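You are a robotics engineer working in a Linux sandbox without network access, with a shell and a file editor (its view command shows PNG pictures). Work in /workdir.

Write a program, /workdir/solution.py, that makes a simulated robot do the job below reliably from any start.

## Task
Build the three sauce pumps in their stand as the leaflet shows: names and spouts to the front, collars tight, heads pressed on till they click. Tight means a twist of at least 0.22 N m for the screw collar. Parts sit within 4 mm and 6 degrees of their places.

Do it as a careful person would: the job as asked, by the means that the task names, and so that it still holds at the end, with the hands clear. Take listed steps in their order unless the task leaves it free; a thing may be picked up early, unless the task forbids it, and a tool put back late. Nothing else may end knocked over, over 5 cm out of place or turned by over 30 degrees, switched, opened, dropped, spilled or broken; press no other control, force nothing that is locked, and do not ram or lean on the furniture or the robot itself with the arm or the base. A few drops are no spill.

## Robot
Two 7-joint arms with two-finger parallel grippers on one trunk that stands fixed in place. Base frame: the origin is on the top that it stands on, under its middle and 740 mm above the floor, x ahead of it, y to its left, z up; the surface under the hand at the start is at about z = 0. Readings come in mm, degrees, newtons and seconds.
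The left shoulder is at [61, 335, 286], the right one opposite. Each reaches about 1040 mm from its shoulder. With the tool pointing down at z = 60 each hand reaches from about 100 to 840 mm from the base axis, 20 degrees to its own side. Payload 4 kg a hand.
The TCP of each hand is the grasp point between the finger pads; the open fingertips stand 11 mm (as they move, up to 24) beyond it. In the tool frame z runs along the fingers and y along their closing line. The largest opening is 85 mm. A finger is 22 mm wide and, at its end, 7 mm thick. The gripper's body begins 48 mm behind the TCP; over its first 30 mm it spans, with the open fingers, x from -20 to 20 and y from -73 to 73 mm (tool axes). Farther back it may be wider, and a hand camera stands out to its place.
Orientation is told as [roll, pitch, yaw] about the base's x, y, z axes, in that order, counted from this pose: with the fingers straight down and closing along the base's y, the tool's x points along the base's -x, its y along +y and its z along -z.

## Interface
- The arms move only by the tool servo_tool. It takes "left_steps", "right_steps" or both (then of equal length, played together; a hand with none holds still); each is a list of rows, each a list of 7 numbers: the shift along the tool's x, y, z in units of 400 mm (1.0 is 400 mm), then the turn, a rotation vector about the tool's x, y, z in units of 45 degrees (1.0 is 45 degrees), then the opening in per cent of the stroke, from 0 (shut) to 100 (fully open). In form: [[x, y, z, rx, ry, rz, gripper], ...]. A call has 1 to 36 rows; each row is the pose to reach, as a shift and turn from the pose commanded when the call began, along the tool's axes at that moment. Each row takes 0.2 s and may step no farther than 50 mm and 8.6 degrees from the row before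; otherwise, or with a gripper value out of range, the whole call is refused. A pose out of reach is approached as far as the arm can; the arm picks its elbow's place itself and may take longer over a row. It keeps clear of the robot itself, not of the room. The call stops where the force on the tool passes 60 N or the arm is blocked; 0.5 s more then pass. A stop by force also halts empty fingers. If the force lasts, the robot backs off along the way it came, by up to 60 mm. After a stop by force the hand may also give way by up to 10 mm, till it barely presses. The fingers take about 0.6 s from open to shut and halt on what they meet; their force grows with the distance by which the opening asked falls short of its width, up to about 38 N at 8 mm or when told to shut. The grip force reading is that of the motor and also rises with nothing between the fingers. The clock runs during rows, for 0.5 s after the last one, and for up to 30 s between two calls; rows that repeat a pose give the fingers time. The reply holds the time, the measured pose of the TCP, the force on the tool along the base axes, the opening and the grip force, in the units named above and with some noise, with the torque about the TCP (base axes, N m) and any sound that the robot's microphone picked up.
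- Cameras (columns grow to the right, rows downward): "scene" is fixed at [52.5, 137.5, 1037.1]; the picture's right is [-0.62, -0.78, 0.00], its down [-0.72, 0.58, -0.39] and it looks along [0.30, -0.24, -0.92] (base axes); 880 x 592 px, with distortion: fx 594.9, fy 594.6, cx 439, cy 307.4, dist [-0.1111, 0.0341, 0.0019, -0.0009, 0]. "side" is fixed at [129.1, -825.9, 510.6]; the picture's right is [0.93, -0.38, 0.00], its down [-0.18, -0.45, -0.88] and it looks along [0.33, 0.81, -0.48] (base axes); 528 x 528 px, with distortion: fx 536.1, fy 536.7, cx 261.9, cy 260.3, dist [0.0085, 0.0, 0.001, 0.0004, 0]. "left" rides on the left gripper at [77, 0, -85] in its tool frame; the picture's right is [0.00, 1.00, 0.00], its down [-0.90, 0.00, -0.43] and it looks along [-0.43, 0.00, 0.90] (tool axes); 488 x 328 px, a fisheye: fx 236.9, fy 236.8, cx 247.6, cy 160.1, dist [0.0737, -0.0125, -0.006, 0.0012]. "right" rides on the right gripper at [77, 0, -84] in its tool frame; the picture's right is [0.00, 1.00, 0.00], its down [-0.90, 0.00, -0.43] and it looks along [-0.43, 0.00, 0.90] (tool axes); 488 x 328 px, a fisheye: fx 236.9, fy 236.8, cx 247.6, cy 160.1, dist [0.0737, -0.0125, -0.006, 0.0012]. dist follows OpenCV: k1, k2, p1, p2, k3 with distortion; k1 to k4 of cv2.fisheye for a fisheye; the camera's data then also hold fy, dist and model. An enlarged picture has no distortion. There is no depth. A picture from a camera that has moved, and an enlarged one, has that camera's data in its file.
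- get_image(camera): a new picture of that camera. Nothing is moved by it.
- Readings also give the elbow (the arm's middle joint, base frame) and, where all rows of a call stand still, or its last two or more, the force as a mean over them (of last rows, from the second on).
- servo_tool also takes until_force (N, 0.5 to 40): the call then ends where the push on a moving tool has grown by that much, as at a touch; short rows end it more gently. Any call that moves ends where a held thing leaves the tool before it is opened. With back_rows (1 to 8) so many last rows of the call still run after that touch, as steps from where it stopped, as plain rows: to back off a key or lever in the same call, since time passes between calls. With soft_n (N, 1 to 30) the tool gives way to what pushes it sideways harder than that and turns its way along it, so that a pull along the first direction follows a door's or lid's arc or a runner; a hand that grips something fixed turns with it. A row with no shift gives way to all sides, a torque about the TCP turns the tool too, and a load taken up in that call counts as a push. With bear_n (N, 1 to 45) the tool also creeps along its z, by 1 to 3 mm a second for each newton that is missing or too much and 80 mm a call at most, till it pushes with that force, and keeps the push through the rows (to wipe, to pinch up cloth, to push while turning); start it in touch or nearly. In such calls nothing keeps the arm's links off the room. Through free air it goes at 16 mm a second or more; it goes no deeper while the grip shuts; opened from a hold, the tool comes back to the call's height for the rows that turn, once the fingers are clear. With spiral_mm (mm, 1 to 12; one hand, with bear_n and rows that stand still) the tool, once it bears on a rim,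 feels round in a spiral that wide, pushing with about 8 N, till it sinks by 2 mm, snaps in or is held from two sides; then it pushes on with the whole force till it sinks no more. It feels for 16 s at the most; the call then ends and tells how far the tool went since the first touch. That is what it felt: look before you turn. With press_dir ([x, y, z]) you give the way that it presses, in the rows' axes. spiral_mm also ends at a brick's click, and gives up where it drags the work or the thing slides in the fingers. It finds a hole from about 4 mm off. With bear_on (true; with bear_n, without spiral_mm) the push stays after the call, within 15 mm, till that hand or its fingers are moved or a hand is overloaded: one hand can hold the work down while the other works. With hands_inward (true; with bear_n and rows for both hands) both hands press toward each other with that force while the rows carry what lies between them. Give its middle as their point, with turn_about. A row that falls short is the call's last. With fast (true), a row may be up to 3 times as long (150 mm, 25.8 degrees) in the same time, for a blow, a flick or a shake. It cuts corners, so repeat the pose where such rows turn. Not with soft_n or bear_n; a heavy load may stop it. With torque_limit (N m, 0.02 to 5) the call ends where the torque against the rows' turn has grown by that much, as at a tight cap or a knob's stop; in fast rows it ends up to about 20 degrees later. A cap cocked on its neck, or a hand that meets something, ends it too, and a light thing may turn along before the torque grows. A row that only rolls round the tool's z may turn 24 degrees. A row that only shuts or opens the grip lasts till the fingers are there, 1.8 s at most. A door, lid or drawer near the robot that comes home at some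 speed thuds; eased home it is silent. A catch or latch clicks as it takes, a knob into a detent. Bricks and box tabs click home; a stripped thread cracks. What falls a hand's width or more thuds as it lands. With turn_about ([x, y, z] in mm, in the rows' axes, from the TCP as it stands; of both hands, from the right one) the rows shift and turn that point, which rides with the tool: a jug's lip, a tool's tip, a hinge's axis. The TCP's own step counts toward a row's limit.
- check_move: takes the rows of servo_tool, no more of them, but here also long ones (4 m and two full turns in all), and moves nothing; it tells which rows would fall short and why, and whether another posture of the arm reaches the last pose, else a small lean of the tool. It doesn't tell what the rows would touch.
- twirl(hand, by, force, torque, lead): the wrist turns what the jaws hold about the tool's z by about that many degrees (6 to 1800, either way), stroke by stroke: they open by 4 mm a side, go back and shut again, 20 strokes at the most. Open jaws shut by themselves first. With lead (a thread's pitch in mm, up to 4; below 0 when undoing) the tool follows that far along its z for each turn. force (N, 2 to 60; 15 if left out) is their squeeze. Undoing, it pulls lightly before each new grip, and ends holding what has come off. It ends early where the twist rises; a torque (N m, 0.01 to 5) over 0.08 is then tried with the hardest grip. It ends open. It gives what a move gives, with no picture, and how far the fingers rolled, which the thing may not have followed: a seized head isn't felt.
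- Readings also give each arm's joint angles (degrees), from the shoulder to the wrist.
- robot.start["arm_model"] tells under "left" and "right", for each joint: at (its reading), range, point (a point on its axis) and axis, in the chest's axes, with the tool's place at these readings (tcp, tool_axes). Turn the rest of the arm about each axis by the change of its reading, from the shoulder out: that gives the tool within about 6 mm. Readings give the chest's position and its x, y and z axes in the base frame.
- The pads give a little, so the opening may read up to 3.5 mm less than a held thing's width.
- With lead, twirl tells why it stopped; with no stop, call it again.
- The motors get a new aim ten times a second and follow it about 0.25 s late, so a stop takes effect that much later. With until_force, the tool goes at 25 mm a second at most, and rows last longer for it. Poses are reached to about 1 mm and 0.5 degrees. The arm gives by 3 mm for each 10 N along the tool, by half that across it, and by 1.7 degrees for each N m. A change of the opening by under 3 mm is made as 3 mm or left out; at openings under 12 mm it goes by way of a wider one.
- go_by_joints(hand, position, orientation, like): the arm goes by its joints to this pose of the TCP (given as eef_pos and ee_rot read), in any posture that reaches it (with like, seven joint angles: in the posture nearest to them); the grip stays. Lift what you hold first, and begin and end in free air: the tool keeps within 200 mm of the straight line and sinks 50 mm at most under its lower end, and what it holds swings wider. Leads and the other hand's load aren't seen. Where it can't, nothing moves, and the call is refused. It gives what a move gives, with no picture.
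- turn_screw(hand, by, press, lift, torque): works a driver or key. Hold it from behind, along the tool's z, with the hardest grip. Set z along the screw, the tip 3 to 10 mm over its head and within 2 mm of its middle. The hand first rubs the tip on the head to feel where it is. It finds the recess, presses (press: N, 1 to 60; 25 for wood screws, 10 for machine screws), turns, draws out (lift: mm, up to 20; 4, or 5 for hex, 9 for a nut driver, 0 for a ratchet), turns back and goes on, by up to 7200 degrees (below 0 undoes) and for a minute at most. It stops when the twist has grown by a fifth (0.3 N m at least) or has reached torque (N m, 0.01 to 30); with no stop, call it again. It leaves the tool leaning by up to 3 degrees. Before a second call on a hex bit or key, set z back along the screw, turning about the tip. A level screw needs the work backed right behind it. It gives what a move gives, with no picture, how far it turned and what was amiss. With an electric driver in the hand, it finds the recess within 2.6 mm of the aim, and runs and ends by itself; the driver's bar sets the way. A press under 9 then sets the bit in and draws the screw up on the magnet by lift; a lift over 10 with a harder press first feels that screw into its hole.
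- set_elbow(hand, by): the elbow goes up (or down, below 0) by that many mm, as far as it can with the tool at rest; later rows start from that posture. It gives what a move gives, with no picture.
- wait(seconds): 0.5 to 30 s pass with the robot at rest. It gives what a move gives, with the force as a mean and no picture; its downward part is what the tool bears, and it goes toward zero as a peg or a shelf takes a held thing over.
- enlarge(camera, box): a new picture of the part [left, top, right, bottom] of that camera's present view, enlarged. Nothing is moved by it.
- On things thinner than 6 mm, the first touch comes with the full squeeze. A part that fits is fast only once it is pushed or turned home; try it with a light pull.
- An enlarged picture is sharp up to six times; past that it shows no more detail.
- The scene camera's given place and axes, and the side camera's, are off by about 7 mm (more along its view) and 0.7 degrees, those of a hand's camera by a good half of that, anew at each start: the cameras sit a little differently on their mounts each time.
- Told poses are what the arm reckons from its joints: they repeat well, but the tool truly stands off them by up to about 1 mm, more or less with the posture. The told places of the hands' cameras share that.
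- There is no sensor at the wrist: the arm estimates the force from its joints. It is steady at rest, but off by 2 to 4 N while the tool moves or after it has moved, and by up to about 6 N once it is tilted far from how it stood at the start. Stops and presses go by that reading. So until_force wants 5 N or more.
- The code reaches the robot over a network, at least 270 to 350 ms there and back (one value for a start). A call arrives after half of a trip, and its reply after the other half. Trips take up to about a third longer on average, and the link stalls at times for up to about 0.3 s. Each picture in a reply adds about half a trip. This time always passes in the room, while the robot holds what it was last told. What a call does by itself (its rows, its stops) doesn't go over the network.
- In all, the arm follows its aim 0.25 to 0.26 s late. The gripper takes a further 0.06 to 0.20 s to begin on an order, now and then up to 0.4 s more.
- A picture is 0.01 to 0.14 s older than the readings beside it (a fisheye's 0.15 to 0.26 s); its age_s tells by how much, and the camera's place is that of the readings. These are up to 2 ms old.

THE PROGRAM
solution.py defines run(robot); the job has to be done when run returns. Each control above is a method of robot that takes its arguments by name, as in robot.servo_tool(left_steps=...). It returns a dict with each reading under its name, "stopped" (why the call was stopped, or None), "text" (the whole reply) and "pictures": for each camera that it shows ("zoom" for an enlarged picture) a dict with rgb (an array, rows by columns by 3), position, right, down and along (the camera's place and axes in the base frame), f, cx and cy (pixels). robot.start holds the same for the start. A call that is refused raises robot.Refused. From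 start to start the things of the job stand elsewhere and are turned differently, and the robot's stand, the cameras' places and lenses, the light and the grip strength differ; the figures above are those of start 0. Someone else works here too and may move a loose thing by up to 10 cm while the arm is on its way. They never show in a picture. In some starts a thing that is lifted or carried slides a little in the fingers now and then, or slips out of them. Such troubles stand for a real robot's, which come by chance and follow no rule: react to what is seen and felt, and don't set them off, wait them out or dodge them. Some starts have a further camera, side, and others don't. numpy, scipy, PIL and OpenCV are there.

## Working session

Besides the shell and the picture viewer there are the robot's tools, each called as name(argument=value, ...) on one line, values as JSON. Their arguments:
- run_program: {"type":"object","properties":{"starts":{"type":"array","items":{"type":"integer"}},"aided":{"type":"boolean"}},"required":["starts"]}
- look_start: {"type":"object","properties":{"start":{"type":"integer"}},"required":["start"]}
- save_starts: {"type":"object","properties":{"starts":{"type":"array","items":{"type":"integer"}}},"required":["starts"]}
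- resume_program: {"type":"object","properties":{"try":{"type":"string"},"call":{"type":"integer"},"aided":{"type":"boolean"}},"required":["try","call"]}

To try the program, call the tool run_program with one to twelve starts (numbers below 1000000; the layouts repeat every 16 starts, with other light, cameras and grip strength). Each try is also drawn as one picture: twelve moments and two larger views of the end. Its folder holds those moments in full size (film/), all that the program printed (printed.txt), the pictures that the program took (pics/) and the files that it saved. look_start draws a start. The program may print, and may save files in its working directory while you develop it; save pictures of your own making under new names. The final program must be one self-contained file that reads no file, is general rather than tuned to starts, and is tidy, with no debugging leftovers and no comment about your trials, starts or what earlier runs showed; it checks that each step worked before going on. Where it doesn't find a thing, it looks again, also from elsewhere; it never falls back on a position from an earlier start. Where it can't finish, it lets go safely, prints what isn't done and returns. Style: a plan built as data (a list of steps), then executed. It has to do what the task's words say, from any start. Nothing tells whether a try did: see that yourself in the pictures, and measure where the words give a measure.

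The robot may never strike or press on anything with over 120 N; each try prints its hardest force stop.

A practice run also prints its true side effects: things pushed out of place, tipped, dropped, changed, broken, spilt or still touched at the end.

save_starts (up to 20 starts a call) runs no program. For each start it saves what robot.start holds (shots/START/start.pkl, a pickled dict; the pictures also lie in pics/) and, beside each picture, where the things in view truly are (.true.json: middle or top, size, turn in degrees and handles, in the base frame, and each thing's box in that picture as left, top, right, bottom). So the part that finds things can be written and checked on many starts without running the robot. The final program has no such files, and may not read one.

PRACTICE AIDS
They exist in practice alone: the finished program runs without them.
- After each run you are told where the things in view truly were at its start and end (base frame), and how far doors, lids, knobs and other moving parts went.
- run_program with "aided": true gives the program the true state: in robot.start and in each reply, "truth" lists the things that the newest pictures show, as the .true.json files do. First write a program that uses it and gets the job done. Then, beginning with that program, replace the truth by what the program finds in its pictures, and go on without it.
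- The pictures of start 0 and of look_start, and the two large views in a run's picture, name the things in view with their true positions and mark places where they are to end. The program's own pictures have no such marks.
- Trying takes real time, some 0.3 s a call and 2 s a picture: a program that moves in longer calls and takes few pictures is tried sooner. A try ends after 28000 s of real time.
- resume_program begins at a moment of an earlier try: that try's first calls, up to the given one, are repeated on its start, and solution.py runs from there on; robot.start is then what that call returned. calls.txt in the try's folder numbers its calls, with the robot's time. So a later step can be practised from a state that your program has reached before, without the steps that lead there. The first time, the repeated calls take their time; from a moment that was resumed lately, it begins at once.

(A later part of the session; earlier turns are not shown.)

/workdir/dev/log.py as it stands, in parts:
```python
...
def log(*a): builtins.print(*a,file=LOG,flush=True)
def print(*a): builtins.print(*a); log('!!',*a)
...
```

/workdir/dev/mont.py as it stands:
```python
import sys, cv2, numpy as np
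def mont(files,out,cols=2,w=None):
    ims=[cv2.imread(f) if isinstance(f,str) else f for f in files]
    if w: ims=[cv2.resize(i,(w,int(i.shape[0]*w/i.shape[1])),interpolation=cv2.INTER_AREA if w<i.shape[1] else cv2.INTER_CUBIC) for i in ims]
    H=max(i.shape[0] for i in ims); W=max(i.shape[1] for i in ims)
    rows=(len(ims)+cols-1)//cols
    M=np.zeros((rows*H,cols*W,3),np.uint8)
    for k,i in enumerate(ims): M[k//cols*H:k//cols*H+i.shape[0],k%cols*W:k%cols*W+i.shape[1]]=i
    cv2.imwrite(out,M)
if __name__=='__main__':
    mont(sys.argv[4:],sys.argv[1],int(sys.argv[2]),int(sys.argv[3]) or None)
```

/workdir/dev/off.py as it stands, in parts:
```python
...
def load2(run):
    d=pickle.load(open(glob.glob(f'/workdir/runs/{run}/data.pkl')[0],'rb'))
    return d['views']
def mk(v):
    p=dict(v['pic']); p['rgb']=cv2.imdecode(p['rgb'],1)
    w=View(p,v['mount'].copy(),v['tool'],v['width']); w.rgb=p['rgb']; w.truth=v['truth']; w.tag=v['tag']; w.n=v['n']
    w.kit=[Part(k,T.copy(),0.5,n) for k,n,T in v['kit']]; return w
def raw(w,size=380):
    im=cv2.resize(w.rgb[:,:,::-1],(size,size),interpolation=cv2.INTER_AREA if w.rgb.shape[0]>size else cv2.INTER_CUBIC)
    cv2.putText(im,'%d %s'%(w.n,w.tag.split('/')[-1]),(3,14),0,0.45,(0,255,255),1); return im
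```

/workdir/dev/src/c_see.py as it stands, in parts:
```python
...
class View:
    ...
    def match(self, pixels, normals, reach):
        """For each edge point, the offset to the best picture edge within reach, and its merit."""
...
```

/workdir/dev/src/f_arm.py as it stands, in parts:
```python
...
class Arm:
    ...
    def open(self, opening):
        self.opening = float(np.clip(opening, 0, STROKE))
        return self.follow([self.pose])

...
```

run_program(starts=[82,85,86,91,92,93,95,64], aided=true)

```text
start 82: the program ran to its end; ended at 1575 s after 653 calls; force stops 0; side effects: none; picture: runs/020_start82/film.png
truly, at the start (base frame, mm): pump stand middle [454.0, -32.0, 13.0], turned -88.0 degrees; steak crock middle [382.0, 345.0, 39.0], turned 70.0 degrees; pump barrel middle [229.0, -153.0, 45.0], turned 167.0 degrees; pump plunger middle [367.0, -275.0, 30.0], turned -83.0 degrees; chili crock middle [313.0, 78.0, 39.0], turned -63.0 degrees; pump barrel middle [607.0, -299.0, 45.0], turned 168.0 degrees; pump plunger middle [433.0, -267.0, 30.0], turned -83.0 degrees; mustard crock middle [427.0, 177.0, 39.0], turned 149.0 degrees; pump barrel middle [604.0, -371.0, 45.0], turned -39.0 degrees; pump plunger middle [498.0, -258.0, 30.0], turned -83.0 degrees; drip pan middle [151.0, 41.0, 9.0], turned 94.0 degrees; screw collar middle [462.0, 267.0, 9.0], turned 96.0 degrees; pump head middle [311.0, -136.0, 11.0], turned -106.0 degrees; screw collar middle [323.0, 209.0, 9.0], turned 33.0 degrees; pump head middle [387.0, -203.0, 11.0], turned -97.0 degrees; screw collar middle [240.0, 249.0, 9.0], turned -85.0 degrees
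truly, at the end (base frame, mm): pump stand middle [454.0, -32.0, 13.0], turned -88.0 degrees; steak crock middle [478.0, 58.0, 47.0], turned -88.0 degrees; pump barrel middle [478.0, 58.0, 63.0], turned 107.0 degrees; pump plunger middle [482.0, -118.0, 113.0], turned -119.0 degrees; chili crock middle [480.0, -31.0, 47.0], turned -88.0 degrees; pump barrel middle [479.0, -31.0, 63.0], turned 82.0 degrees; pump plunger middle [479.0, -31.0, 113.0], turned 32.0 degrees; mustard crock middle [482.0, -118.0, 47.0], turned -88.0 degrees; pump barrel middle [483.0, -118.0, 63.0], turned -130.0 degrees; pump plunger middle [478.0, 58.0, 113.0], turned 47.0 degrees; drip pan middle [413.0, -33.0, 15.0], turned -88.0 degrees; screw collar middle [480.0, -31.0, 84.0], turned -64.0 degrees; pump head middle [454.0, 57.0, 141.0], turned -88.0 degrees; screw collar middle [478.0, 58.0, 84.0], turned 38.0 degrees; pump head middle [455.0, -32.0, 141.0], turned -87.0 degrees; screw collar middle [482.0, -118.0, 84.0], turned 162.0 degrees
mustard crock: it is not where it was
All three pumps are built.

start 85: the program ran to its end; ended at 1756 s after 673 calls; force stops 0; side effects: none; picture: runs/020_start85/film.png
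truly, at the start (base frame, mm): pump stand middle [448.0, 25.0, 13.0], turned -87.0 degrees; steak crock middle [235.0, 305.0, 39.0], turned 170.0 degrees; pump barrel middle [642.0, -322.0, 45.0], turned 108.0 degrees; pump plunger middle [336.0, -158.0, 30.0], turned -91.0 degrees; chili crock middle [492.0, 307.0, 39.0], turned 67.0 degrees; pump barrel middle [308.0, 26.0, 45.0], turned 59.0 degrees; pump plunger middle [402.0, -159.0, 30.0], turned -91.0 degrees; mustard crock middle [665.0, 267.0, 39.0], turned -140.0 degrees; pump barrel middle [528.0, -286.0, 45.0], turned -122.0 degrees; pump plunger middle [468.0, -160.0, 30.0], turned -91.0 degrees; drip pan middle [150.0, -4.0, 9.0], turned 88.0 degrees; screw collar middle [400.0, 338.0, 9.0], turned -69.0 degrees; pump head middle [219.0, -229.0, 11.0], turned -47.0 degrees; screw collar middle [260.0, 176.0, 9.0], turned -65.0 degrees; pump head middle [316.0, -88.0, 11.0], turned -62.0 degrees; screw collar middle [429.0, 227.0, 9.0], turned -91.0 degrees
truly, at the end (base frame, mm): pump stand middle [448.0, 26.0, 13.0], turned -87.0 degrees; steak crock middle [470.0, 114.0, 47.0], turned -87.0 degrees; pump barrel middle [478.0, -62.0, 63.0], turned 6.0 degrees; pump plunger middle [478.0, -62.0, 114.0], turned 33.0 degrees; chili crock middle [474.0, 27.0, 47.0], turned -87.0 degrees; pump barrel middle [470.0, 114.0, 63.0], turned 122.0 degrees; pump plunger middle [474.0, 28.0, 114.0], turned -57.0 degrees; mustard crock middle [478.0, -62.0, 47.0], turned -87.0 degrees; pump barrel middle [473.0, 27.0, 63.0], turned -59.0 degrees; pump plunger middle [469.0, 113.0, 114.0], turned -12.0 degrees; drip pan middle [150.0, -4.0, 9.0], turned 88.0 degrees; screw collar middle [478.0, -62.0,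 84.0], turned -151.0 degrees; pump head middle [208.0, -237.0, 11.0], turned -52.0 degrees; screw collar middle [474.0, 27.0, 84.0], turned -26.0 degrees; pump head middle [448.0, 113.0, 118.0], turned -93.0 degrees; screw collar middle [470.0, 114.0, 84.0], turned -51.0 degrees
mustard crock: the left arm finds no clear way
mustard crock: the left arm stopped on its way: out of reach
steak head: it is not seen in its place
steak head: the fingers did not close on it
steak head: the fingers did not close on it
steak head: no hand can take it as it lies
steak head: it is nowhere to be seen
steak head: no hand can take it as it lies
steak head: no hand can take it as it lies
steak head: no hand can take it as it lies
Not done: steak head, chili head, mustard head, drip pan

start 86: the program ran to its end; ended at 1514 s after 679 calls; force stops 1, the hardest at 88 N; side effects: none; picture: runs/020_start86/film.png
truly, at the start (base frame, mm): pump stand middle [448.0, 30.0, 13.0], turned -92.0 degrees; steak crock middle [491.0, 289.0, 39.0], turned -29.0 degrees; pump barrel middle [287.0, -300.0, 45.0], turned -29.0 degrees; pump plunger middle [390.0, -270.0, 30.0], turned -92.0 degrees; chili crock middle [151.0, 79.0, 39.0], turned 88.0 degrees; pump barrel middle [669.0, -284.0, 45.0], turned -138.0 degrees; pump plunger middle [456.0, -273.0, 30.0], turned -92.0 degrees; mustard crock middle [194.0, 314.0, 39.0], turned 122.0 degrees; pump barrel middle [169.0, -363.0, 45.0], turned -33.0 degrees; pump plunger middle [522.0, -275.0, 30.0], turned -92.0 degrees; drip pan middle [268.0, 26.0, 9.0], turned -69.0 degrees; screw collar middle [378.0, 300.0, 9.0], turned -83.0 degrees; pump head middle [244.0, -169.0, 11.0], turned -100.0 degrees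; screw collar middle [404.0, 214.0, 9.0], turned -78.0 degrees; pump head middle [380.0, -151.0, 11.0], turned -99.0 degrees; screw collar middle [293.0, 234.0, 9.0], turned -92.0 degrees
truly, at the end (base frame, mm): pump stand middle [448.0, 30.0, 13.0], turned -92.0 degrees; steak crock middle [476.0, 117.0, 47.0], turned -91.0 degrees; pump barrel middle [476.0, 117.0, 63.0], turned 129.0 degrees; pump plunger middle [475.0, 29.0, 113.0], turned -109.0 degrees; chili crock middle [474.0, 29.0, 47.0], turned -92.0 degrees; pump barrel middle [474.0, 29.0, 63.0], turned -73.0 degrees; pump plunger middle [476.0, 117.0, 113.0], turned 44.0 degrees; mustard crock middle [472.0, -60.0, 47.0], turned -92.0 degrees; pump barrel middle [473.0, -60.0, 63.0], turned 155.0 degrees; pump plunger middle [473.0, -60.0, 113.0], turned -122.0 degrees; drip pan middle [408.0, 31.0, 15.0], turned -92.0 degrees; screw collar middle [472.0, -60.0, 84.0], turned -139.0 degrees; pump head middle [449.0, -60.0, 141.0], turned -92.0 degrees; screw collar middle [476.0, 117.0, 84.0], turned 180.0 degrees; pump head middle [452.0, 117.0, 141.0], turned -91.0 degrees; screw collar middle [474.0, 29.0, 84.0], turned -60.0 degrees
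steak crock: it is not where it was
mustard head: it stays 6 mm from home
All three pumps are built.

start 91: the program ran to its end; ended at 1444 s after 619 calls; force stops 0; side effects: none; picture: runs/020_start91/film.png
truly, at the start (base frame, mm): pump stand middle [418.0, -26.0, 13.0], turned -88.0 degrees; steak crock middle [242.0, 370.0, 39.0], turned 150.0 degrees; pump barrel middle [278.0, -286.0, 45.0], turned -161.0 degrees; pump plunger middle [345.0, -291.0, 30.0], turned -88.0 degrees; chili crock middle [376.0, 191.0, 39.0], turned -114.0 degrees; pump barrel middle [620.0, -363.0, 45.0], turned -63.0 degrees; pump plunger middle [411.0, -288.0, 30.0], turned -88.0 degrees; mustard crock middle [478.0, 168.0, 39.0], turned 83.0 degrees; pump barrel middle [601.0, -277.0, 45.0], turned -66.0 degrees; pump plunger middle [477.0, -285.0, 30.0], turned -88.0 degrees; drip pan middle [172.0, -50.0, 9.0], turned -62.0 degrees; screw collar middle [432.0, 293.0, 9.0], turned -38.0 degrees; pump head middle [273.0, -202.0, 11.0], turned -85.0 degrees; screw collar middle [188.0, 126.0, 9.0], turned -66.0 degrees; pump head middle [399.0, -211.0, 11.0], turned -96.0 degrees; screw collar middle [258.0, 266.0, 9.0], turned -75.0 degrees
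truly, at the end (base frame, mm): pump stand middle [417.0, -26.0, 13.0], turned -88.0 degrees; steak crock middle [440.0, 63.0, 47.0], turned -87.0 degrees; pump barrel middle [441.0, 62.0, 63.0], turned 141.0 degrees; pump plunger middle [445.0, -113.0, 113.0], turned -147.0 degrees; chili crock middle [443.0, -25.0, 47.0], turned -87.0 degrees; pump barrel middle [446.0, -113.0, 63.0], turned -158.0 degrees; pump plunger middle [441.0, 62.0, 113.0], turned -119.0 degrees; mustard crock middle [445.0, -113.0, 47.0], turned -88.0 degrees; pump barrel middle [443.0, -26.0, 63.0], turned 75.0 degrees; pump plunger middle [443.0, -26.0, 113.0], turned -134.0 degrees; drip pan middle [378.0, -29.0, 15.0], turned 91.0 degrees; screw collar middle [443.0, -25.0, 84.0], turned -124.0 degrees; pump head middle [421.0, -113.0, 141.0], turned -88.0 degrees; screw collar middle [440.0, 63.0, 84.0], turned -162.0 degrees; pump head middle [417.0, 62.0, 141.0], turned -89.0 degrees; screw collar middle [445.0, -113.0, 84.0], turned -146.0 degrees
steak crock: it is not where it was
All three pumps are built.

start 92: the program ran to its end; ended at 1435 s after 641 calls; force stops 0; side effects: none; picture: runs/020_start92/film.png
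truly, at the start (base frame, mm): pump stand middle [404.0, -123.0, 13.0], turned -91.0 degrees; steak crock middle [471.0, 214.0, 39.0], turned -117.0 degrees; pump barrel middle [204.0, -170.0, 45.0], turned -77.0 degrees; pump plunger middle [385.0, -391.0, 30.0], turned -84.0 degrees; chili crock middle [178.0, -36.0, 39.0], turned -11.0 degrees; pump barrel middle [543.0, -511.0, 45.0], turned -72.0 degrees; pump plunger middle [451.0, -384.0, 30.0], turned -84.0 degrees; mustard crock middle [590.0, 202.0, 39.0], turned 23.0 degrees; pump barrel middle [214.0, -427.0, 45.0], turned -156.0 degrees; pump plunger middle [517.0, -377.0, 30.0], turned -84.0 degrees; drip pan middle [288.0, -106.0, 9.0], turned -92.0 degrees; screw collar middle [413.0, 102.0, 9.0], turned 113.0 degrees; pump head middle [236.0, -285.0, 11.0], turned -114.0 degrees; screw collar middle [236.0, 80.0, 9.0], turned -93.0 degrees; pump head middle [380.0, -294.0, 11.0], turned -92.0 degrees; screw collar middle [320.0, 127.0, 9.0], turned 56.0 degrees
truly, at the end (base frame, mm): pump stand middle [404.0, -123.0, 13.0], turned -91.0 degrees; steak crock middle [432.0, -35.0, 47.0], turned -90.0 degrees; pump barrel middle [432.0, -35.0, 63.0], turned -122.0 degrees; pump plunger middle [431.0, -125.0, 113.0], turned -137.0 degrees; chili crock middle [431.0, -124.0, 47.0], turned -91.0 degrees; pump barrel middle [429.0, -213.0, 63.0], turned -162.0 degrees; pump plunger middle [432.0, -35.0, 113.0], turned 43.0 degrees; mustard crock middle [430.0, -212.0, 47.0], turned -90.0 degrees; pump barrel middle [430.0, -125.0, 63.0], turned -158.0 degrees; pump plunger middle [430.0, -213.0, 113.0], turned 14.0 degrees; drip pan middle [365.0, -123.0, 15.0], turned -91.0 degrees; screw collar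 middle [432.0, -35.0, 84.0], turned 31.0 degrees; pump head middle [405.0, -212.0, 141.0], turned -90.0 degrees; screw collar middle [431.0, -124.0, 84.0], turned 117.0 degrees; pump head middle [408.0, -34.0, 141.0], turned -93.0 degrees; screw collar middle [430.0, -212.0, 84.0], turned -29.0 degrees
steak crock: it slipped from the fingers
All three pumps are built.

start 93: the program ran to its end; ended at 1474 s after 675 calls; force stops 0; side effects: none; picture: runs/020_start93/film.png
truly, at the start (base frame, mm): pump stand middle [432.0, -211.0, 13.0], turned -92.0 degrees; steak crock middle [227.0, 171.0, 39.0], turned -98.0 degrees; pump barrel middle [241.0, -504.0, 45.0], turned 144.0 degrees; pump plunger middle [353.0, -455.0, 30.0], turned -102.0 degrees; chili crock middle [180.0, 45.0, 39.0], turned -127.0 degrees; pump barrel middle [555.0, -499.0, 45.0], turned -99.0 degrees; pump plunger middle [418.0, -469.0, 30.0], turned -102.0 degrees; mustard crock middle [550.0, 92.0, 39.0], turned 6.0 degrees; pump barrel middle [640.0, -524.0, 45.0], turned -11.0 degrees; pump plunger middle [482.0, -483.0, 30.0], turned -102.0 degrees; drip pan middle [187.0, -185.0, 9.0], turned -67.0 degrees; screw collar middle [447.0, 1.0, 9.0], turned -66.0 degrees; pump head middle [226.0, -352.0, 11.0], turned -101.0 degrees; screw collar middle [351.0, -15.0, 9.0], turned 164.0 degrees; pump head middle [403.0, -395.0, 11.0], turned -104.0 degrees; screw collar middle [403.0, 116.0, 9.0], turned -125.0 degrees
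truly, at the end (base frame, mm): pump stand middle [432.0, -211.0, 13.0], turned -92.0 degrees; steak crock middle [461.0, -125.0, 47.0], turned -92.0 degrees; pump barrel middle [459.0, -213.0, 63.0], turned 127.0 degrees; pump plunger middle [461.0, -125.0, 113.0], turned -47.0 degrees; chili crock middle [458.0, -213.0, 47.0], turned -92.0 degrees; pump barrel middle [461.0, -125.0, 63.0], turned -130.0 degrees; pump plunger middle [459.0, -213.0, 113.0], turned 13.0 degrees; mustard crock middle [454.0, -301.0, 47.0], turned -92.0 degrees; pump barrel middle [454.0, -300.0, 63.0], turned 120.0 degrees; pump plunger middle [454.0, -300.0, 114.0], turned -3.0 degrees; drip pan middle [392.0, -209.0, 15.0], turned -92.0 degrees; screw collar middle [458.0, -213.0, 84.0], turned 113.0 degrees; pump head middle [430.0, -299.0, 141.0], turned -93.0 degrees; screw collar middle [461.0, -125.0, 84.0], turned 76.0 degrees; pump head middle [437.0, -124.0, 141.0], turned -92.0 degrees; screw collar middle [454.0, -301.0, 84.0], turned 114.0 degrees
chili crock: it slipped from the fingers
All three pumps are built.

start 95: the program ran to its end; ended at 1435 s after 638 calls; force stops 0; side effects: none; picture: runs/020_start95/film.png
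truly, at the start (base frame, mm): pump stand middle [435.0, 35.0, 13.0], turned -97.0 degrees; steak crock middle [507.0, 300.0, 39.0], turned 38.0 degrees; pump barrel middle [284.0, -265.0, 45.0], turned -28.0 degrees; pump plunger middle [375.0, -266.0, 30.0], turned -98.0 degrees; chili crock middle [218.0, 97.0, 39.0], turned 72.0 degrees; pump barrel middle [595.0, -302.0, 45.0], turned -130.0 degrees; pump plunger middle [440.0, -275.0, 30.0], turned -98.0 degrees; mustard crock middle [206.0, 317.0, 39.0], turned -151.0 degrees; pump barrel middle [438.0, -404.0, 45.0], turned 160.0 degrees; pump plunger middle [506.0, -284.0, 30.0], turned -98.0 degrees; drip pan middle [202.0, -90.0, 9.0], turned -174.0 degrees; screw collar middle [410.0, 231.0, 9.0], turned -66.0 degrees; pump head middle [228.0, -157.0, 11.0], turned -87.0 degrees; screw collar middle [246.0, 193.0, 9.0], turned -75.0 degrees; pump head middle [388.0, -198.0, 11.0], turned -109.0 degrees; screw collar middle [331.0, 273.0, 9.0], turned -57.0 degrees
truly, at the end (base frame, mm): pump stand middle [435.0, 35.0, 13.0], turned -97.0 degrees; steak crock middle [472.0, 119.0, 47.0], turned -96.0 degrees; pump barrel middle [472.0, 119.0, 63.0], turned -58.0 degrees; pump plunger middle [472.0, 119.0, 113.0], turned 53.0 degrees; chili crock middle [461.0, 32.0, 47.0], turned -96.0 degrees; pump barrel middle [461.0, 33.0, 63.0], turned 149.0 degrees; pump plunger middle [461.0, 33.0, 113.0], turned 38.0 degrees; mustard crock middle [451.0, -56.0, 47.0], turned -97.0 degrees; pump barrel middle [451.0, -55.0, 63.0], turned 105.0 degrees; pump plunger middle [452.0, -56.0, 113.0], turned 38.0 degrees; drip pan middle [396.0, 41.0, 15.0], turned 83.0 degrees; screw collar middle [472.0,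 119.0, 84.0], turned -131.0 degrees; pump head middle [428.0, -53.0, 141.0], turned -96.0 degrees; screw collar middle [461.0, 32.0, 84.0], turned 104.0 degrees; pump head middle [449.0, 121.0, 141.0], turned -96.0 degrees; screw collar middle [451.0, -56.0, 84.0], turned -30.0 degrees
All three pumps are built.

start 64: the program ran to its end; ended at 1149 s after 409 calls; force stops 0; side effects: none; picture: runs/020_start64/film.png
truly, at the start (base frame, mm): pump stand middle [452.0, -25.0, 13.0], turned -90.0 degrees; steak crock middle [512.0, 288.0, 39.0], turned 87.0 degrees; pump barrel middle [637.0, -300.0, 45.0], turned 135.0 degrees; pump plunger middle [263.0, -255.0, 30.0], turned -103.0 degrees; chili crock middle [494.0, 170.0, 39.0], turned 82.0 degrees; pump barrel middle [214.0, -397.0, 45.0], turned -54.0 degrees; pump plunger middle [327.0, -270.0, 30.0], turned -103.0 degrees; mustard crock middle [424.0, 379.0, 39.0], turned -153.0 degrees; pump barrel middle [554.0, -322.0, 45.0], turned -178.0 degrees; pump plunger middle [391.0, -286.0, 30.0], turned -103.0 degrees; drip pan middle [180.0, -39.0, 9.0], turned -121.0 degrees; screw collar middle [394.0, 187.0, 9.0], turned 70.0 degrees; pump head middle [325.0, -140.0, 11.0], turned -86.0 degrees; screw collar middle [255.0, 160.0, 9.0], turned -68.0 degrees; pump head middle [401.0, -202.0, 11.0], turned -88.0 degrees; screw collar middle [308.0, 319.0, 9.0], turned -147.0 degrees
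truly, at the end (base frame, mm): pump stand middle [452.0, -25.0, 13.0], turned -90.0 degrees; steak crock middle [478.0, 63.0, 47.0], turned -90.0 degrees; pump barrel middle [478.0, -25.0, 63.0], turned 45.0 degrees; pump plunger middle [263.0, -255.0, 30.0], turned -103.0 degrees; chili crock middle [478.0, -26.0, 47.0], turned -90.0 degrees; pump barrel middle [282.0, -333.0, 13.0], turned 112.0 degrees; pump plunger middle [327.0, -270.0, 30.0], turned -103.0 degrees; mustard crock middle [478.0, -113.0, 47.0], turned -90.0 degrees; pump barrel middle [479.0, 64.0, 63.0], turned 122.0 degrees; pump plunger middle [391.0, -286.0, 30.0], turned -103.0 degrees; drip pan middle [180.0, -39.0, 9.0], turned -121.0 degrees; screw collar middle [394.0, 187.0, 9.0], turned 70.0 degrees; pump head middle [325.0, -140.0, 11.0], turned -86.0 degrees; screw collar middle [255.0, 160.0, 9.0], turned -68.0 degrees; pump head middle [401.0, -202.0, 11.0], turned -88.0 degrees; screw collar middle [308.0, 319.0, 9.0], turned -147.0 degrees
mustard barrel: it slipped from the fingers
mustard barrel: no hand can take it as it lies
mustard barrel: it is not where it was
mustard barrel: no hand can take it as it lies
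mustard barrel: it is not seen in its place
mustard barrel: no hand can take it as it lies
mustard barrel: it is not seen in its place
mustard barrel: no hand can take it as it lies
Not done: mustard barrel, steak collar, chili collar, mustard collar, steak plunger, chili plunger, mustard plunger, steak head, chili head, mustard head, drip pan
```

```bash
cd /workdir && awk '/==== STEP steak head/,0' runs/020_start85/log.txt | cut -c1-200 | sed -e 's/ q \[[^]]*\]//' -e "s/{'until_force': \([0-9]\)}/uf/" | head -120
```

```text
==== STEP steak head real 2276
  way right cost 16 lean 0 turn 15
   #454 r pick/peek servo 7  t 1145 [ 292.6 -116.3   86.2] [  -0.2   -0.1 -137.1] F [-1.4  0.7  0.6] w 42.5 
   #455 picture 125 f 898
  refit pick 1 True head [336.9 -76.7   0. ] yaw -152.0 lean 0.0 sc 0.70 | true-est [ 0.3 -0.   0.5] dyaw -0 tilt 0 z [0.0, 21.0]
   #456 r pick servo 3  t 1148 [337.  -76.9  72.6] [  -0.1    0.2 -137.1] F [-2.1  0.4  0.5] w 42.5 
   #457 picture 126 f 1061
  refit pick 2 True head [336.8 -76.6   0. ] yaw -152.0 lean 0.0 sc 0.70 | true-est [ 0.4 -0.1  0.5] dyaw -0 tilt 0 z [0.0, 21.0]
   #458 r pick/align servo 5 uf t 1152 [336.6 -77.3  52.1] [  -0.1    0.2 -137.1] F [0.3 1.1 1.4] w 42.5 
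   #459 r pick/align servo 1 uf t 1153 [337.2 -76.5  49.1] [   0.4    0.  -137.1] F [-0.1  0.6  0.9] w 42.5 
   #460 r pick/lower servo 8 uf t 1155 [336.9 -76.8  26.8] [  -0.2   -0.2 -136.7] F [-0.6  0.9  0.9] w 42.5 
  -> -0.20877125495689697
   #461 r pick servo 1  t 1157 [337.  -76.7  26.8] [  -0.2   -0.2 -136.7] F [-0.6  0.9  1. ] w 25.5 
   #462 r set_in/peek servo 16  t 1162 [412.7  96.  185.3] [   0.     0.  -162.2] F [-0.9  1.2 -1.5] w 25.5 
   #463 picture 127 f 1282
  refit set_in 1 True plunger [470.2 113.9  88.2] yaw 167.6 lean 0.0 sc 0.78 | true-est [-0.2  0.1 -0.2] dyaw 89 tilt 1 z [88.0, 139.0]
   #464 r set_in servo 5  t 1166 [470.5 113.9 188.4] [   0.1    0.  -162.7] F [-3.1  1.4 -2.4] w 25.5 
   #465 picture 128 f 794
  inhand False head [470.4 113.8 161.6] yaw -177.7 lean 0.1 sc 0.70 | true-est [ 0.6  0.1 -0.1] dyaw -0 tilt 0 z [161.0, 182.0]
   #466 r set_in/align servo 3 uf t 1169 [470.4 114.2 175.2] [   0.1   -0.1 -162.2] F [-1.5  0.9 -0.1] w 25.5 
   #467 r set_in/align servo 1 uf t 1170 [469.5 114.  173.7] [   0.1   -0.1 -162.2] F [-1.2  1.2 -0.2] w 25.5 
   #468 r set_in/align servo 1 uf t 1172 [471.2 113.5 171. ] [  -0.5   -0.1 -162.7] F [-2.   1.2 -1. ] w 25.5 
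   #469 r set_in/align servo 1 uf t 1173 [469.9 114.1 167.9] [   0.4    0.3 -162.2] F [-1.9  1.2 -1.8] w 25.5 
   #470 r set_in/lower servo 5 uf t 1174 [470.4 115.  164.1] [   0.     0.3 -162.2] F [-2.3  0.2 -0.6] w 25.5 stopped in row 5 (right hand): the force o
  -> 7.299999999999983
   #471 r set_in/press servo 1  t 1176 [470.  114.4 164.1] [  -0.2    0.5 -162.2] F [-1.5  1.8  1.2] w 25.5 
   #472 r set_in/press servo 1  t 1177 [470.2 114.4 164.1] [  -0.2    0.4 -162.2] F [-2.9  1.   4.2] w 25.5 
   #473 r set_in/press servo 1  t 1178 [470.5 114.5 163.9] [  -0.3    0.6 -162.2] F [-2.7  0.3  8. ] w 25.5 
   #474 r set_in/press servo 1  t 1179 [470.6 114.4 163.9] [  -0.3    0.6 -162.2] F [-3.6 -0.5 11.1] w 25.5 
   #475 r set_in/press servo 1  t 1180 [470.6 114.5 163.9] [  -0.3    0.8 -162.2] F [-3.5 -1.  15. ] w 25.5 
   #476 r set_in/press servo 1  t 1181 [470.4 114.5 163.8] [  -0.4    1.  -162.2] F [-2.9 -0.8 17.1] w 25.5 
   #477 r set_in/press servo 1  t 1182 [470.4 114.5 163.8] [  -0.5    1.1 -162.2] F [-3.7 -0.6 21.1] w 25.5 
   #478 r set_in/press servo 1  t 1183 [470.1 114.3 163.7] [  -0.6    1.2 -162.2] F [-2.8 -0.3 23.3] w 25.5 
   #479 r set_in/press servo 1  t 1184 [470.1 114.3 163.7] [  -0.7    1.3 -162.2] F [-3.7 -0.4 27.5] w 25.5 
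   #480 r set_in/press servo 3  t 1186 [469.1 113.9 164. ] [   0.     0.3 -162.2] F [-0.9  0.8 -0.9] w 25.5 
  -> (np.float64(6.899999999999977), False)
   #481 r set_in servo 1  t 1187 [469.4 113.9 163.8] [   0.    -0.2 -162.2] F [-1.2  0.6 -1.7] w 34.4 
   #482 r push servo 3  t 1189 [469.8 113.6 200.9] [   0.     0.1 -162.7] F [-0.4  1.4 -1.2] w 34.4 
   #483 r push servo 1  t 1190 [469.9 113.6 200.7] [   0.     0.1 -162.7] F [-0.5  1.4 -1.1] w 0.0 
   #484 r push/align servo 2 uf t 1192 [470.6 113.8 195.4] [   0.1    0.1 -162.2] F [-1.8  1.6  0.4] w 0.0 
   #485 r push/align servo 1 uf t 1193 [469.9 114.7 191.8] [   0.     0.1 -162.2] F [-1.2  1.2  0.4] w 0.0 
   #486 r push/align servo 1 uf t 1194 [470.5 113.8 191.5] [   0.     0.2 -162.7] F [-1.5  1.8  0.2] w 0.0 
   #487 r push/lower servo 7 uf t 1196 [470.1 114.9 177.8] [  -0.1   -0.3 -162.2] F [-2.2  0.4 -0.5] w 0.0 stopped in row 7 (right hand): the force on t
  -> 2.563647914983278
   #488 r push/press servo 1  t 1198 [470.3 113.9 177.8] [  -0.2   -0.2 -162.2] F [-2.6  0.9  1.5] w 0.0 
   #489 r push/press servo 1  t 1199 [469.9 113.9 177.6] [  -0.2   -0.1 -162.2] F [-2.6  0.3  5. ] w 0.0 
   #490 r push/press servo 1  t 1200 [470.1 114.3 177.5] [  -0.4   -0.1 -162.2] F [-3.6  0.3  8. ] w 0.0 
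   #491 r push/press servo 1  t 1201 [470.2 114.6 177.3] [  -0.4    0.  -162.2] F [-3.3  0.5 10.3] w 0.0 
   #492 r push/press servo 1  t 1202 [469.4 114.6 177.3] [  -0.6    0.1 -162.2] F [-3.5  1.3 13.7] w 0.0 
   #493 r push/press servo 1  t 1203 [469.1 115.7 177. ] [  -0.7    0.1 -162.1] F [-4.7  0.8 16.4] w 0.0 
   #494 r push/press servo 1  t 1204 [469.3 115.6 176.9] [  -0.9    0.2 -162.1] F [-4.5  1.6 18.9] w 0.0 
   #495 r push/press servo 1  t 1205 [469.3 115.5 176.8] [  -1.1    0.2 -162.1] F [-5.7  1.7 22.9] w 0.0 
   #496 r push/press servo 1  t 1206 [470.1 115.3 176.8] [  -1.2    0.4 -162.1] F [-3.6  2.1 25.1] w 0.0 
   #497 r push/press servo 1  t 1208 [470.4 115.1 176.8] [  -1.2    0.5 -162.2] F [-4.   1.1 28.9] w 0.0 
   #498 r push/press servo 1  t 1209 [471.6 114.6 176.4] [  -1.3    0.8 -162.2] F [-2.4  2.5 31.7] w 0.0 
   #499 r push/press servo 1  t 1210 [471.2 114.5 176.3] [  -1.4    0.8 -162.2] F [-2.5  1.9 34.3] w 0.0 
   #500 r push/press servo 1  t 1211 [470.5 114.7 176.1] [  -1.4    1.  -162.3] F [-2.1  0.9 38.2] w 0.0 
   #501 r push/press servo 4  t 1213 [470.9 114.1 177.9] [  -0.2   -0.2 -162.2] F [-1.4  1.9  0.4] w 0.0 
  -> (np.float64(0.863647914983261), False)
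   #502 r push servo 1  t 1214 [471.2 114.  200.9] [  -0.1   -0.2 -162.2] F [-1.9  0.8 -1.2] w 0.0 
   #503 r check servo 2  t 1215 [470.3 113.6 190.7] [  -0.1   -0.2 -162.7] F [-1.4 -0.1 -0.3] w 42.5 
   #504 picture 129 f 1017
   #505 r check/peek servo 3  t 1218 [412.2  96.1 211.6] [  -0.1    0.1 -162.3] F [-2.  -1.7 -0.5] w 42.5 
   #506 picture 130 f 882
  refit check 2 False head [470.2 113.9 130.9] yaw -177.4 lean 0.0 sc 0.70 | true-est [  1.8   0.2 -23.4] dyaw -6 tilt 77 z [79.0, 157.0]
  setback it is not seen in its place
!! steak head: it is not seen in its place
   #507 r overview/park servo 26  t 1227 [ 357.6 -626.6  319.7] [ 0.   0.  45.1] F [-1.7  0.  -1.2] w 42.5 
   #508 r overview/park set_e  {'by': 300} t 1228 [ 357.6 -626.8  320. ] [-0.1  0.  45.1] F [-1.5  1.  -1.6] w 42.5 
   #509 l seek/overview servo 20  t 1234 [470.5 113.2 230.7] [ 0.   0.2 22.2] F [-0.1  0.5 -0.5] w 85.1 
   #510 picture 131 f 321
   #511 picture 132 f 331
   #512 l seek/overview servo 12  t 1239 [470.2 114.7 229.9] [ -0.1   0.1 102.3] F [ 1.   0.3 -0.4] w 85.1 
   #513 picture 133 f 321
   #514 picture 134 f 331
   #515 l seek/overview servo 18  t 1245 [469.7 113.6 229.8] [  -0.1    0.  -117.7] F [-0.6 -0.3  0.9] w 85.1 
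   #516 picture 135 f 321
   #517 picture 136 f 331
   #518 l seek/scan servo 20  t 1281 [381.9   9.4 229.4] [-0.2 -0.1 86.4] F [1.2 1.  0.2] w 85.1 
   #519 l seek/scan servo 8  t 1283 [356.1 -22.3 319.8] [-0.1 -0.1 39.7] F [ 0.5 -1.6 -0.5] w 85.1 
   #520 picture 137 f 315
   #521 picture 138 f 327
   #522 l seek/scan servo 6  t 1288 [491.3 172.3 319.6] [-0.1  0.1 70. ] F [-0.9 -1.6 -1.7] w 85.1 
   #523 picture 139 f 315
   #524 picture 140 f 327
   #525 l seek/scan servo 6  t 1292 [512.  410.5 320.7] [  0.2  -0.2 100.1] F [ 0.4 -2.7 -0.9] w 85.1 
   #526 picture 141 f 315
   #527 picture 142 f 327
   #528 l scan/park servo 8  t 1296 [373.  610.4 319.6] [ -0.1   0.2 131.9] F [ 0.2 -0.8 -0.1] w 85.1 
   #529 r seek/scan servo 6  t 1299 [ 180.2 -773.3  320.9] [ 0.   0.2 15.2] F [-1.8  1.1 -1.6] w 42.5 
   #530 r seek/scan set_e  {'by': 300} t 1301 [ 180.2 -773.5  320.9] [ 0.   0.1 15.2] F [-1.8  1.1 -1.5] w 42.5 
   #531 picture 143 f 315
   #532 picture 144 f 327
   #533 r seek/scan servo 7  t 1305 [ 383.8 -658.4  320.3] [-0.1  0.1 44.7] F [ 0.6  1.1 -0.5] w 42.5 
   #534 r seek/scan servo 1  t 1307 [ 386.  -653.7  319.6] [-0.1  0.1 45.1] F [-0.1 -0.2 -0.5] w 42.5 
   #535 picture 145 f 315
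   #536 picture 146 f 327
   #537 r seek/scan servo 6  t 1311 [ 504.1 -450.8  320.6] [ 0.  -0.2 74.9] F [ 0.1  1.7 -1.1] w 42.5 
   #538 picture 147 f 315
   #539 picture 148 f 327
   #540 r seek/scan servo 7  t 1315 [ 504.2 -209.8  321. ] [  0.    0.2 104.9] F [-1.8 -0.1 -0.8] w 42.5 
   #541 picture 149 f 315
   #542 picture 150 f 327
   #543 r seek/scan servo 7  t 1318 [384.6  -4.7 320.2] [  0.   -0.1 135.3] F [-1.8  0.4 -0.6] w 42.5 
   #544 picture 151 f 315
   #545 picture 152 f 327
   #546 r seek/scan servo 6  t 1323 [180.1 114.4 321. ] [  0.    0.1 164.8] F [-2.   0.5 -1.7] w 42.5 
   #547 picture 153 f 315
   #548 picture 154 f 327
  seek head [ 235.9 -212.3    0. ] yaw -137.0 lean 0.0 sc 0.62 | true-est [ 0.6 -0.4  0.5] dyaw -0 tilt 0 z [0.0, 21.0]
   #549 r peek/park servo 24  t 1360 [ 358.2 -625.5  316.7] [ 0.2 -0.4 45.3] F [-1.1  1.1 -0.9] w 42.5 
   #550 r peek/park servo 1  t 1362 [ 356.  -627.7  319.6] [-0.1  0.3 44.8] F [-0.5  1.9 -1.7] w 42.5 
   #551 l pick/peek servo 33  t 1370 [ 282.4 -169.8   44.3] [ 0.  57.  43.2] F [-1.2 -2.5  0.3] w 44.4 
   #552 picture 155 f 1128
  refit pick 1 True head [ 236.8 -212.1    0. ] yaw -137.0 lean 0.0 sc 0.74 | true-est [-0.2 -0.5  0.5] dyaw 0 tilt 0 z [0.0, 21.0]
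   #553 l handy_way/pick servo 3  t 1372 [ 256.9 -192.6   70.4] [ 0.1 57.  42.9] F [-0.7 -2.9 -0.8] w 44.4 
   #554 picture 156 f 1050
  refit pick 2 True head [ 236.8 -212.2    0. ] yaw -137.0 lean 0.0 sc 0.72 | true-est [-0.2 -0.4  0.5] dyaw -0 tilt 0 z [0.0, 21.0]
   #555 l pick/align servo 5 uf t 1377 [ 258.  -192.    50.4] [ 0.2 57.1 43. ] F [-1.6 -2.5 -1.1] w 44.4 
   #556 l pick/align servo 1 uf t 1378 [ 257.5 -193.4   47.3] [ 0.2 57.1 43.5] F [-0.2 -2.7  1.1] w 44.4 
```

```bash
cd /workdir && cat > dev/v.py <<'E'
import sys
from off import *
vs=load2(sys.argv[1]); idx=[int(a) for a in sys.argv[2].split(',')]
size=int(sys.argv[4]) if len(sys.argv)>4 else 300
mont([raw(mk(vs[i]),size) for i in idx],'/workdir/dev/o.png',int(sys.argv[3]) if len(sys.argv)>3 else 4,size)
E
cd dev && python v.py 020_start85 127,128,129,130,131,134 3 360; cd ..; grep -E 'STEP .*head|^  -> \(|heard' runs/020_start8[26]/log.txt runs/020_start9*/log.txt | awk '/steak head/{p=1} /steak plunger/{p=0} p' | cut -c10-100 | sed -e 's/np.float64//' -e 's/\([0-9]\.[0-9]\)[0-9]*/\1/' -e 's#/log.txt##' | awk '/STEP/{printf "\n%s %s %s", $1,$3,$4; next} {$1=""; printf "%s",$0}' | grep head
```

```text
start82:==== steak head -> ((3.8), False) ['heard: snap'] -> ((-0.7), True)
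start82:==== chili head ['heard: snap'] -> ((0.2), True)
start82:==== mustard head ['heard: snap'] -> ((0.0), True) -> ((0.2), False) -> ((-0.5), False) -> ((0.2), False) -> ((-0.6), False) -> ((0.4), False) -> ((-0.4), False)
start86:==== steak head -> ((5.5), False) ['heard: snap'] -> ((-0.0), True)
start86:==== chili head -> ((6.1), False) ['heard: snap'] -> ((0.1), True)
start86:==== mustard head -> ((6.5), False) ['heard: snap', 'stops so far: 1, the hardest at 88 N'] -> ((5.7), True) -> ((0.2), False) -> ((0.2), False) -> ((-0.0), False) -> ((1.6), False) -> ((0.1), False) -> ((0.3), False) -> ((0.0), False)
start91:==== steak head -> ((4.4), False) ['heard: snap'] -> ((-0.1), True)
start91:==== chili head ['heard: snap'] -> ((-0.6), True)
start91:==== mustard head ['heard: snap'] -> ((0.1), True) -> ((0.3), False) -> ((-0.1), False) -> ((-0.0), False) -> ((-0.4), False) -> ((0.0), False) -> ((-0.1), False)
start92:==== steak head ['heard: snap'] -> ((0.1), True)
start92:==== chili head ['heard: snap'] -> ((0.4), True)
start92:==== mustard head -> ((6.0), False) ['heard: snap'] -> ((-0.5), True)
start93:==== steak head -> ((6.3), False) ['heard: snap'] -> ((-0.0), True)
start93:==== chili head -> ((6.3), False) ['heard: snap'] -> ((-0.5), True)
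start93:==== mustard head -> ((4.0), False) ['heard: snap'] -> ((-0.4), True) -> ((0.5), False) -> ((0.3), False) -> ((0.5), False) -> ((0.1), False) -> ((0.4), False) -> ((0.0), False)
start95:==== steak head -> ((6.0), False) ['heard: snap'] -> ((0.0), True)
start95:==== chili head ['heard: snap'] -> ((-0.3), True)
start95:==== mustard head -> ((6.5), False) ['heard: snap'] -> ((-0.1), True)
```

View /workdir/dev/o.png

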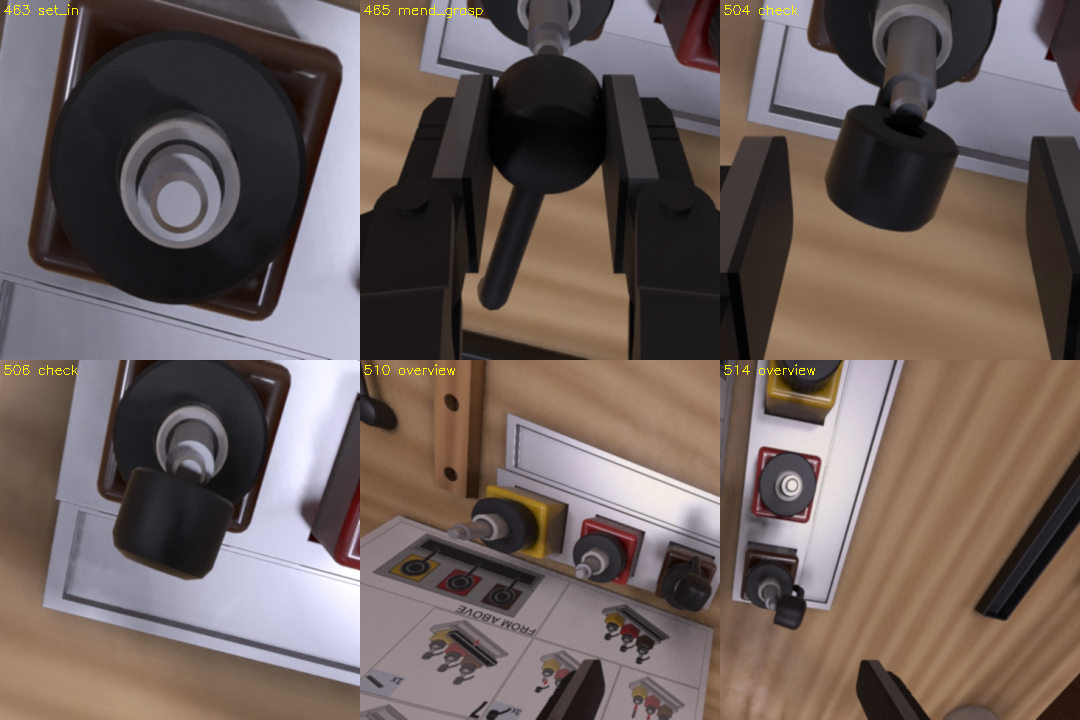

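```bash
cd /workdir && cat > dev/t39.py <<'E'
import re,glob,sys
for f in sorted(glob.glob('/workdir/runs/01[57]_*/log.txt')+glob.glob('/workdir/runs/02*/log.txt')):
    L=open(f).read()
    for blk in L.split('==== STEP ')[1:]:
        t=blk.split(' real')[0]
        if not t.endswith(sys.argv[1]): continue
        out=[];prev=None
        for l in blk.split('\n'):
            m=re.match(r'\s+#\d+ \w (\w+)/(press|lower) .*?t \d+ \[(.*?)\] \[.*?\] F \[(.*?)\]',l)
            if m and m[1]!='pick' and m[1]!='put_down':
                z=float(m[3].split()[2]); F=float(m[4].split()[2])
                if m[2]=='lower': z0=z; seq=[]; out.append([m[1],seq,None])
                else: seq.append((round(F),round(z-z0,1)))
            elif 'snap' in l and out: out[-1][1].append('*')
            elif re.match(r'  -> [-\d]',l) and out and out[-1][2] is None: out[-1][2]=round(float(l[5:]),1)
        print(f.split('/')[3][:3],f.split('/')[3][9:],t[:3],' '.join('%s@%s '%(a[0],c)+' '.join(x if x=='*' else '%d:%.1f'%x for x in b if x=='*' or x[0]>16) +' |' for a,b,c in out))
E
python dev/t39.py head | grep '^02' | cut -c1-260
```

```text
020 82 ste s@7.3 20:-2.7 23:-3.0 27:-3.5 | p@3.6 18:-0.2 23:-0.3 26:-0.3 23:-4.2 * 27:-4.3 32:-4.3 |
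020 82 chi s@6.8 20:-0.3 23:-0.3 18:-6.5 * 22:-6.6 25:-6.6 |
020 82 mus s@6.8 17:-0.5 20:-0.5 22:-0.6 18:-6.7 * 21:-6.8 26:-6.7 |
020 85 ste s@7.3 17:-0.3 21:-0.3 23:-0.4 28:-0.4 | p@2.6 19:-0.9 23:-1.0 25:-1.0 29:-1.0 32:-1.4 34:-1.5 38:-1.7 |
020 86 ste s@6.7 17:-0.6 20:-0.7 24:-0.8 28:-1.1 | p@5.2 18:-0.6 21:-1.0 23:-1.3 21:-5.1 * 24:-5.1 29:-5.2 |
020 86 chi s@6.4 19:-0.3 24:-0.3 26:-0.3 | p@6.5 19:-0.3 20:-2.4 23:-2.8 20:-6.3 * 25:-6.3 28:-6.3 |
020 86 mus s@7.9 17:-0.6 20:-0.6 24:-0.9 26:-1.3 | p@7.2 19:-0.5 23:-0.5 25:-0.4 30:-0.5 33:-0.9 37:-1.0 40:-1.0 43:-1.1 47:-1.2 50:-1.2 53:-1.4 * | p@0.5 17:-0.2 |
020 91 ste s@7.1 18:-0.3 21:-0.4 22:-2.6 26:-2.7 | p@4.6 18:-0.2 22:-0.3 25:-0.3 27:-0.6 26:-4.7 * 29:-4.7 34:-4.7 |
020 91 chi s@5.5 20:-2.9 17:-5.8 * 22:-6.2 25:-6.2 |
020 91 mus s@7.5 17:-0.6 20:-0.7 17:-5.2 18:-7.2 * 23:-7.3 27:-7.3 |
020 92 ste s@6.4 19:-2.3 * 20:-6.2 26:-6.3 |
020 92 chi s@6.4 17:-2.5 * 19:-5.9 25:-6.0 |
020 92 mus s@6.6 18:-0.3 22:-0.4 24:-0.4 28:-0.5 | p@6.0 21:-0.2 23:-0.2 26:-2.5 28:-2.7 25:-6.4 * 28:-6.4 32:-6.5 |
020 93 ste s@6.7 21:-0.3 24:-0.3 27:-0.4 | p@6.1 19:-0.2 22:-0.2 27:-0.2 31:-0.3 34:-0.4 39:-0.5 * |
020 93 chi s@7.2 21:-0.3 25:-0.4 29:-0.9 | p@6.3 21:-0.2 25:-0.3 30:-0.4 33:-0.5 37:-0.6 33:-6.7 * 36:-6.7 42:-6.8 |
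020 93 mus s@6.5 20:-1.1 23:-1.5 28:-2.5 | p@3.9 21:-0.2 25:-0.2 31:-0.3 27:-4.2 * 33:-4.2 37:-4.3 |
020 95 ste s@6.5 19:-0.4 22:-0.4 26:-0.5 | p@6.4 18:-0.2 22:-0.3 27:-0.4 22:-4.9 25:-6.2 * 29:-6.3 |
020 95 chi s@6.4 20:-0.7 20:-2.8 24:-2.9 22:-5.5 * 26:-6.7 |
020 95 mus s@6.6 18:-0.3 22:0.0 25:-0.1 28:-0.1 | p@6.4 18:-0.4 21:-1.4 24:-1.7 27:-2.4 24:-6.4 * 29:-6.4 32:-6.5 |
```

```bash
cd /workdir && python dev/t39.py plunger | grep '^02' | sed -e 's/ [12][0-9]:-[0-9]*\.[0-9]\( [12][0-9]:-[0-9]*\.[0-9]\)\{2,\}\( [12][0-9]:-[0-9]*\.[0-9] [12][0-9]:-[0-9]*\.[0-9]\)/ ..\2/g' | cut -c1-200; python dev/t39.py head | grep '^01' | cut -c1-200 | awk 'NR%2==0'
```

```text
020 82 ste s@16.8  | p@-0.7  |
020 82 chi s@16.9 19:-16.9 | p@-0.4  |
020 82 mus s@18.8 19:-17.5 | p@-0.3  |
020 85 ste s@14.2  | p@0.3  |
020 85 chi s@17.4 17:-17.1 20:-17.2 | p@0.4  |
020 85 mus s@14.5 17:-14.2 20:-14.3 | p@0.4  |
020 86 ste s@15.8 17:-15.6 | p@-0.4  |
020 86 chi s@17.7 17:-17.3 21:-17.5 | p@-0.4  |
020 86 mus s@13.8 19:-13.4 | p@-0.2  |
020 91 ste s@16.3 20:-16.0 | p@0.2  |
020 91 chi s@15.5 17:-13.1 20:-13.1 24:-13.8 | p@0.3 19:-0.1 |
020 91 mus s@17.7 19:-17.1 22:-17.3 | p@0.2 18:-0.1 |
020 92 ste s@12.9 20:-12.6 | p@-0.1  |
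020 92 chi s@17.7 19:-17.6 22:-17.8 | p@0.1  |
020 92 mus s@14.0 19:-13.7 23:-13.9 | p@0.1  |
020 93 ste s@16.5 20:-16.0 | p@-0.3 19:-0.1 |
020 93 chi s@16.1 17:-15.9 21:-16.0 | p@-0.1  |
020 93 mus s@16.4 18:-16.1 22:-16.1 | p@0.2  |
020 95 ste s@14.5 17:-13.9 21:-13.9 | p@0.3  |
020 95 chi s@14.7 18:-14.2 21:-14.2 | p@0.3 17:-0.1 |
020 95 mus s@16.8 17:-16.0 20:-16.0 25:-16.4 | p@0.3  |
015 64 chi s@8.0 19:-3.8 * 20:-7.2 25:-7.3 |
015 65 ste s@7.7 17:-3.0 21:-3.6 17:-7.0 * 24:-7.2 29:-7.3 |
015 65 mus s@8.1 17:-1.7 22:-1.8 23:-4.2 27:-4.4 24:-8.4 * 32:-8.6 |
015 67 chi s@6.3 19:-1.1 22:-1.0 27:-1.1 | p@-3.1  | p@-2.8  | p@-3.5  | p@-3.4  | p@-3.1  | p@-3.2  | p@-2.7  |
015 74 chi s@7.2 17:-5.3 22:-5.7 20:-9.5 * 24:-9.7 30:-9.8 |
015 78 ste s@7.5 19:-2.7 24:-3.2 28:-4.0 24:-8.2 * 30:-8.3 |
015 78 mus s@7.2  | s@-3.4  | p@-3.1  | p@-3.0  | p@-3.1  | p@-3.0  | p@-3.3  | p@-3.3  |
017 67 chi s@8.0 18:-1.0 21:-1.9 25:-2.4 29:-2.9 | p@4.1 19:-0.2 23:-0.2 29:-0.3 26:-4.3 * 31:-4.3 35:-4.4 |
017 68 ste s@4.5 18:-0.8 22:-1.0 28:-1.2 | p@6.6 18:-0.3 22:-0.4 25:-0.6 18:-6.6 * 23:-6.6 28:-6.7 |
017 68 mus s@7.3 18:-0.6 22:-0.7 20:-1.0 25:-3.1 28:-3.2 | p@4.2 17:-0.2 22:-0.2 24:-0.3 28:-0.4 31:-0.6 30:-4.3 * 35:-4.4 38:-4.4 |
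017 7 chi s@7.2 19:-2.3 23:-3.1 | p@3.6 19:-0.3 22:-0.3 20:-3.6 * 26:-3.8 31:-3.9 |
017 73 ste s@7.5 20:-0.6 27:-0.7 | p@6.4 18:-0.3 22:-0.5 17:-6.5 * 21:-6.5 27:-6.6 |
017 73 mus s@7.1 19:-0.5 24:-0.5 | p@6.1 19:-0.3 23:-0.4 27:-0.5 31:-0.4 28:-6.3 * 31:-6.6 35:-6.7 |
017 74 chi s@8.0 19:-1.3 20:-3.0 24:-3.5 21:-7.2 * 27:-7.4 |
```

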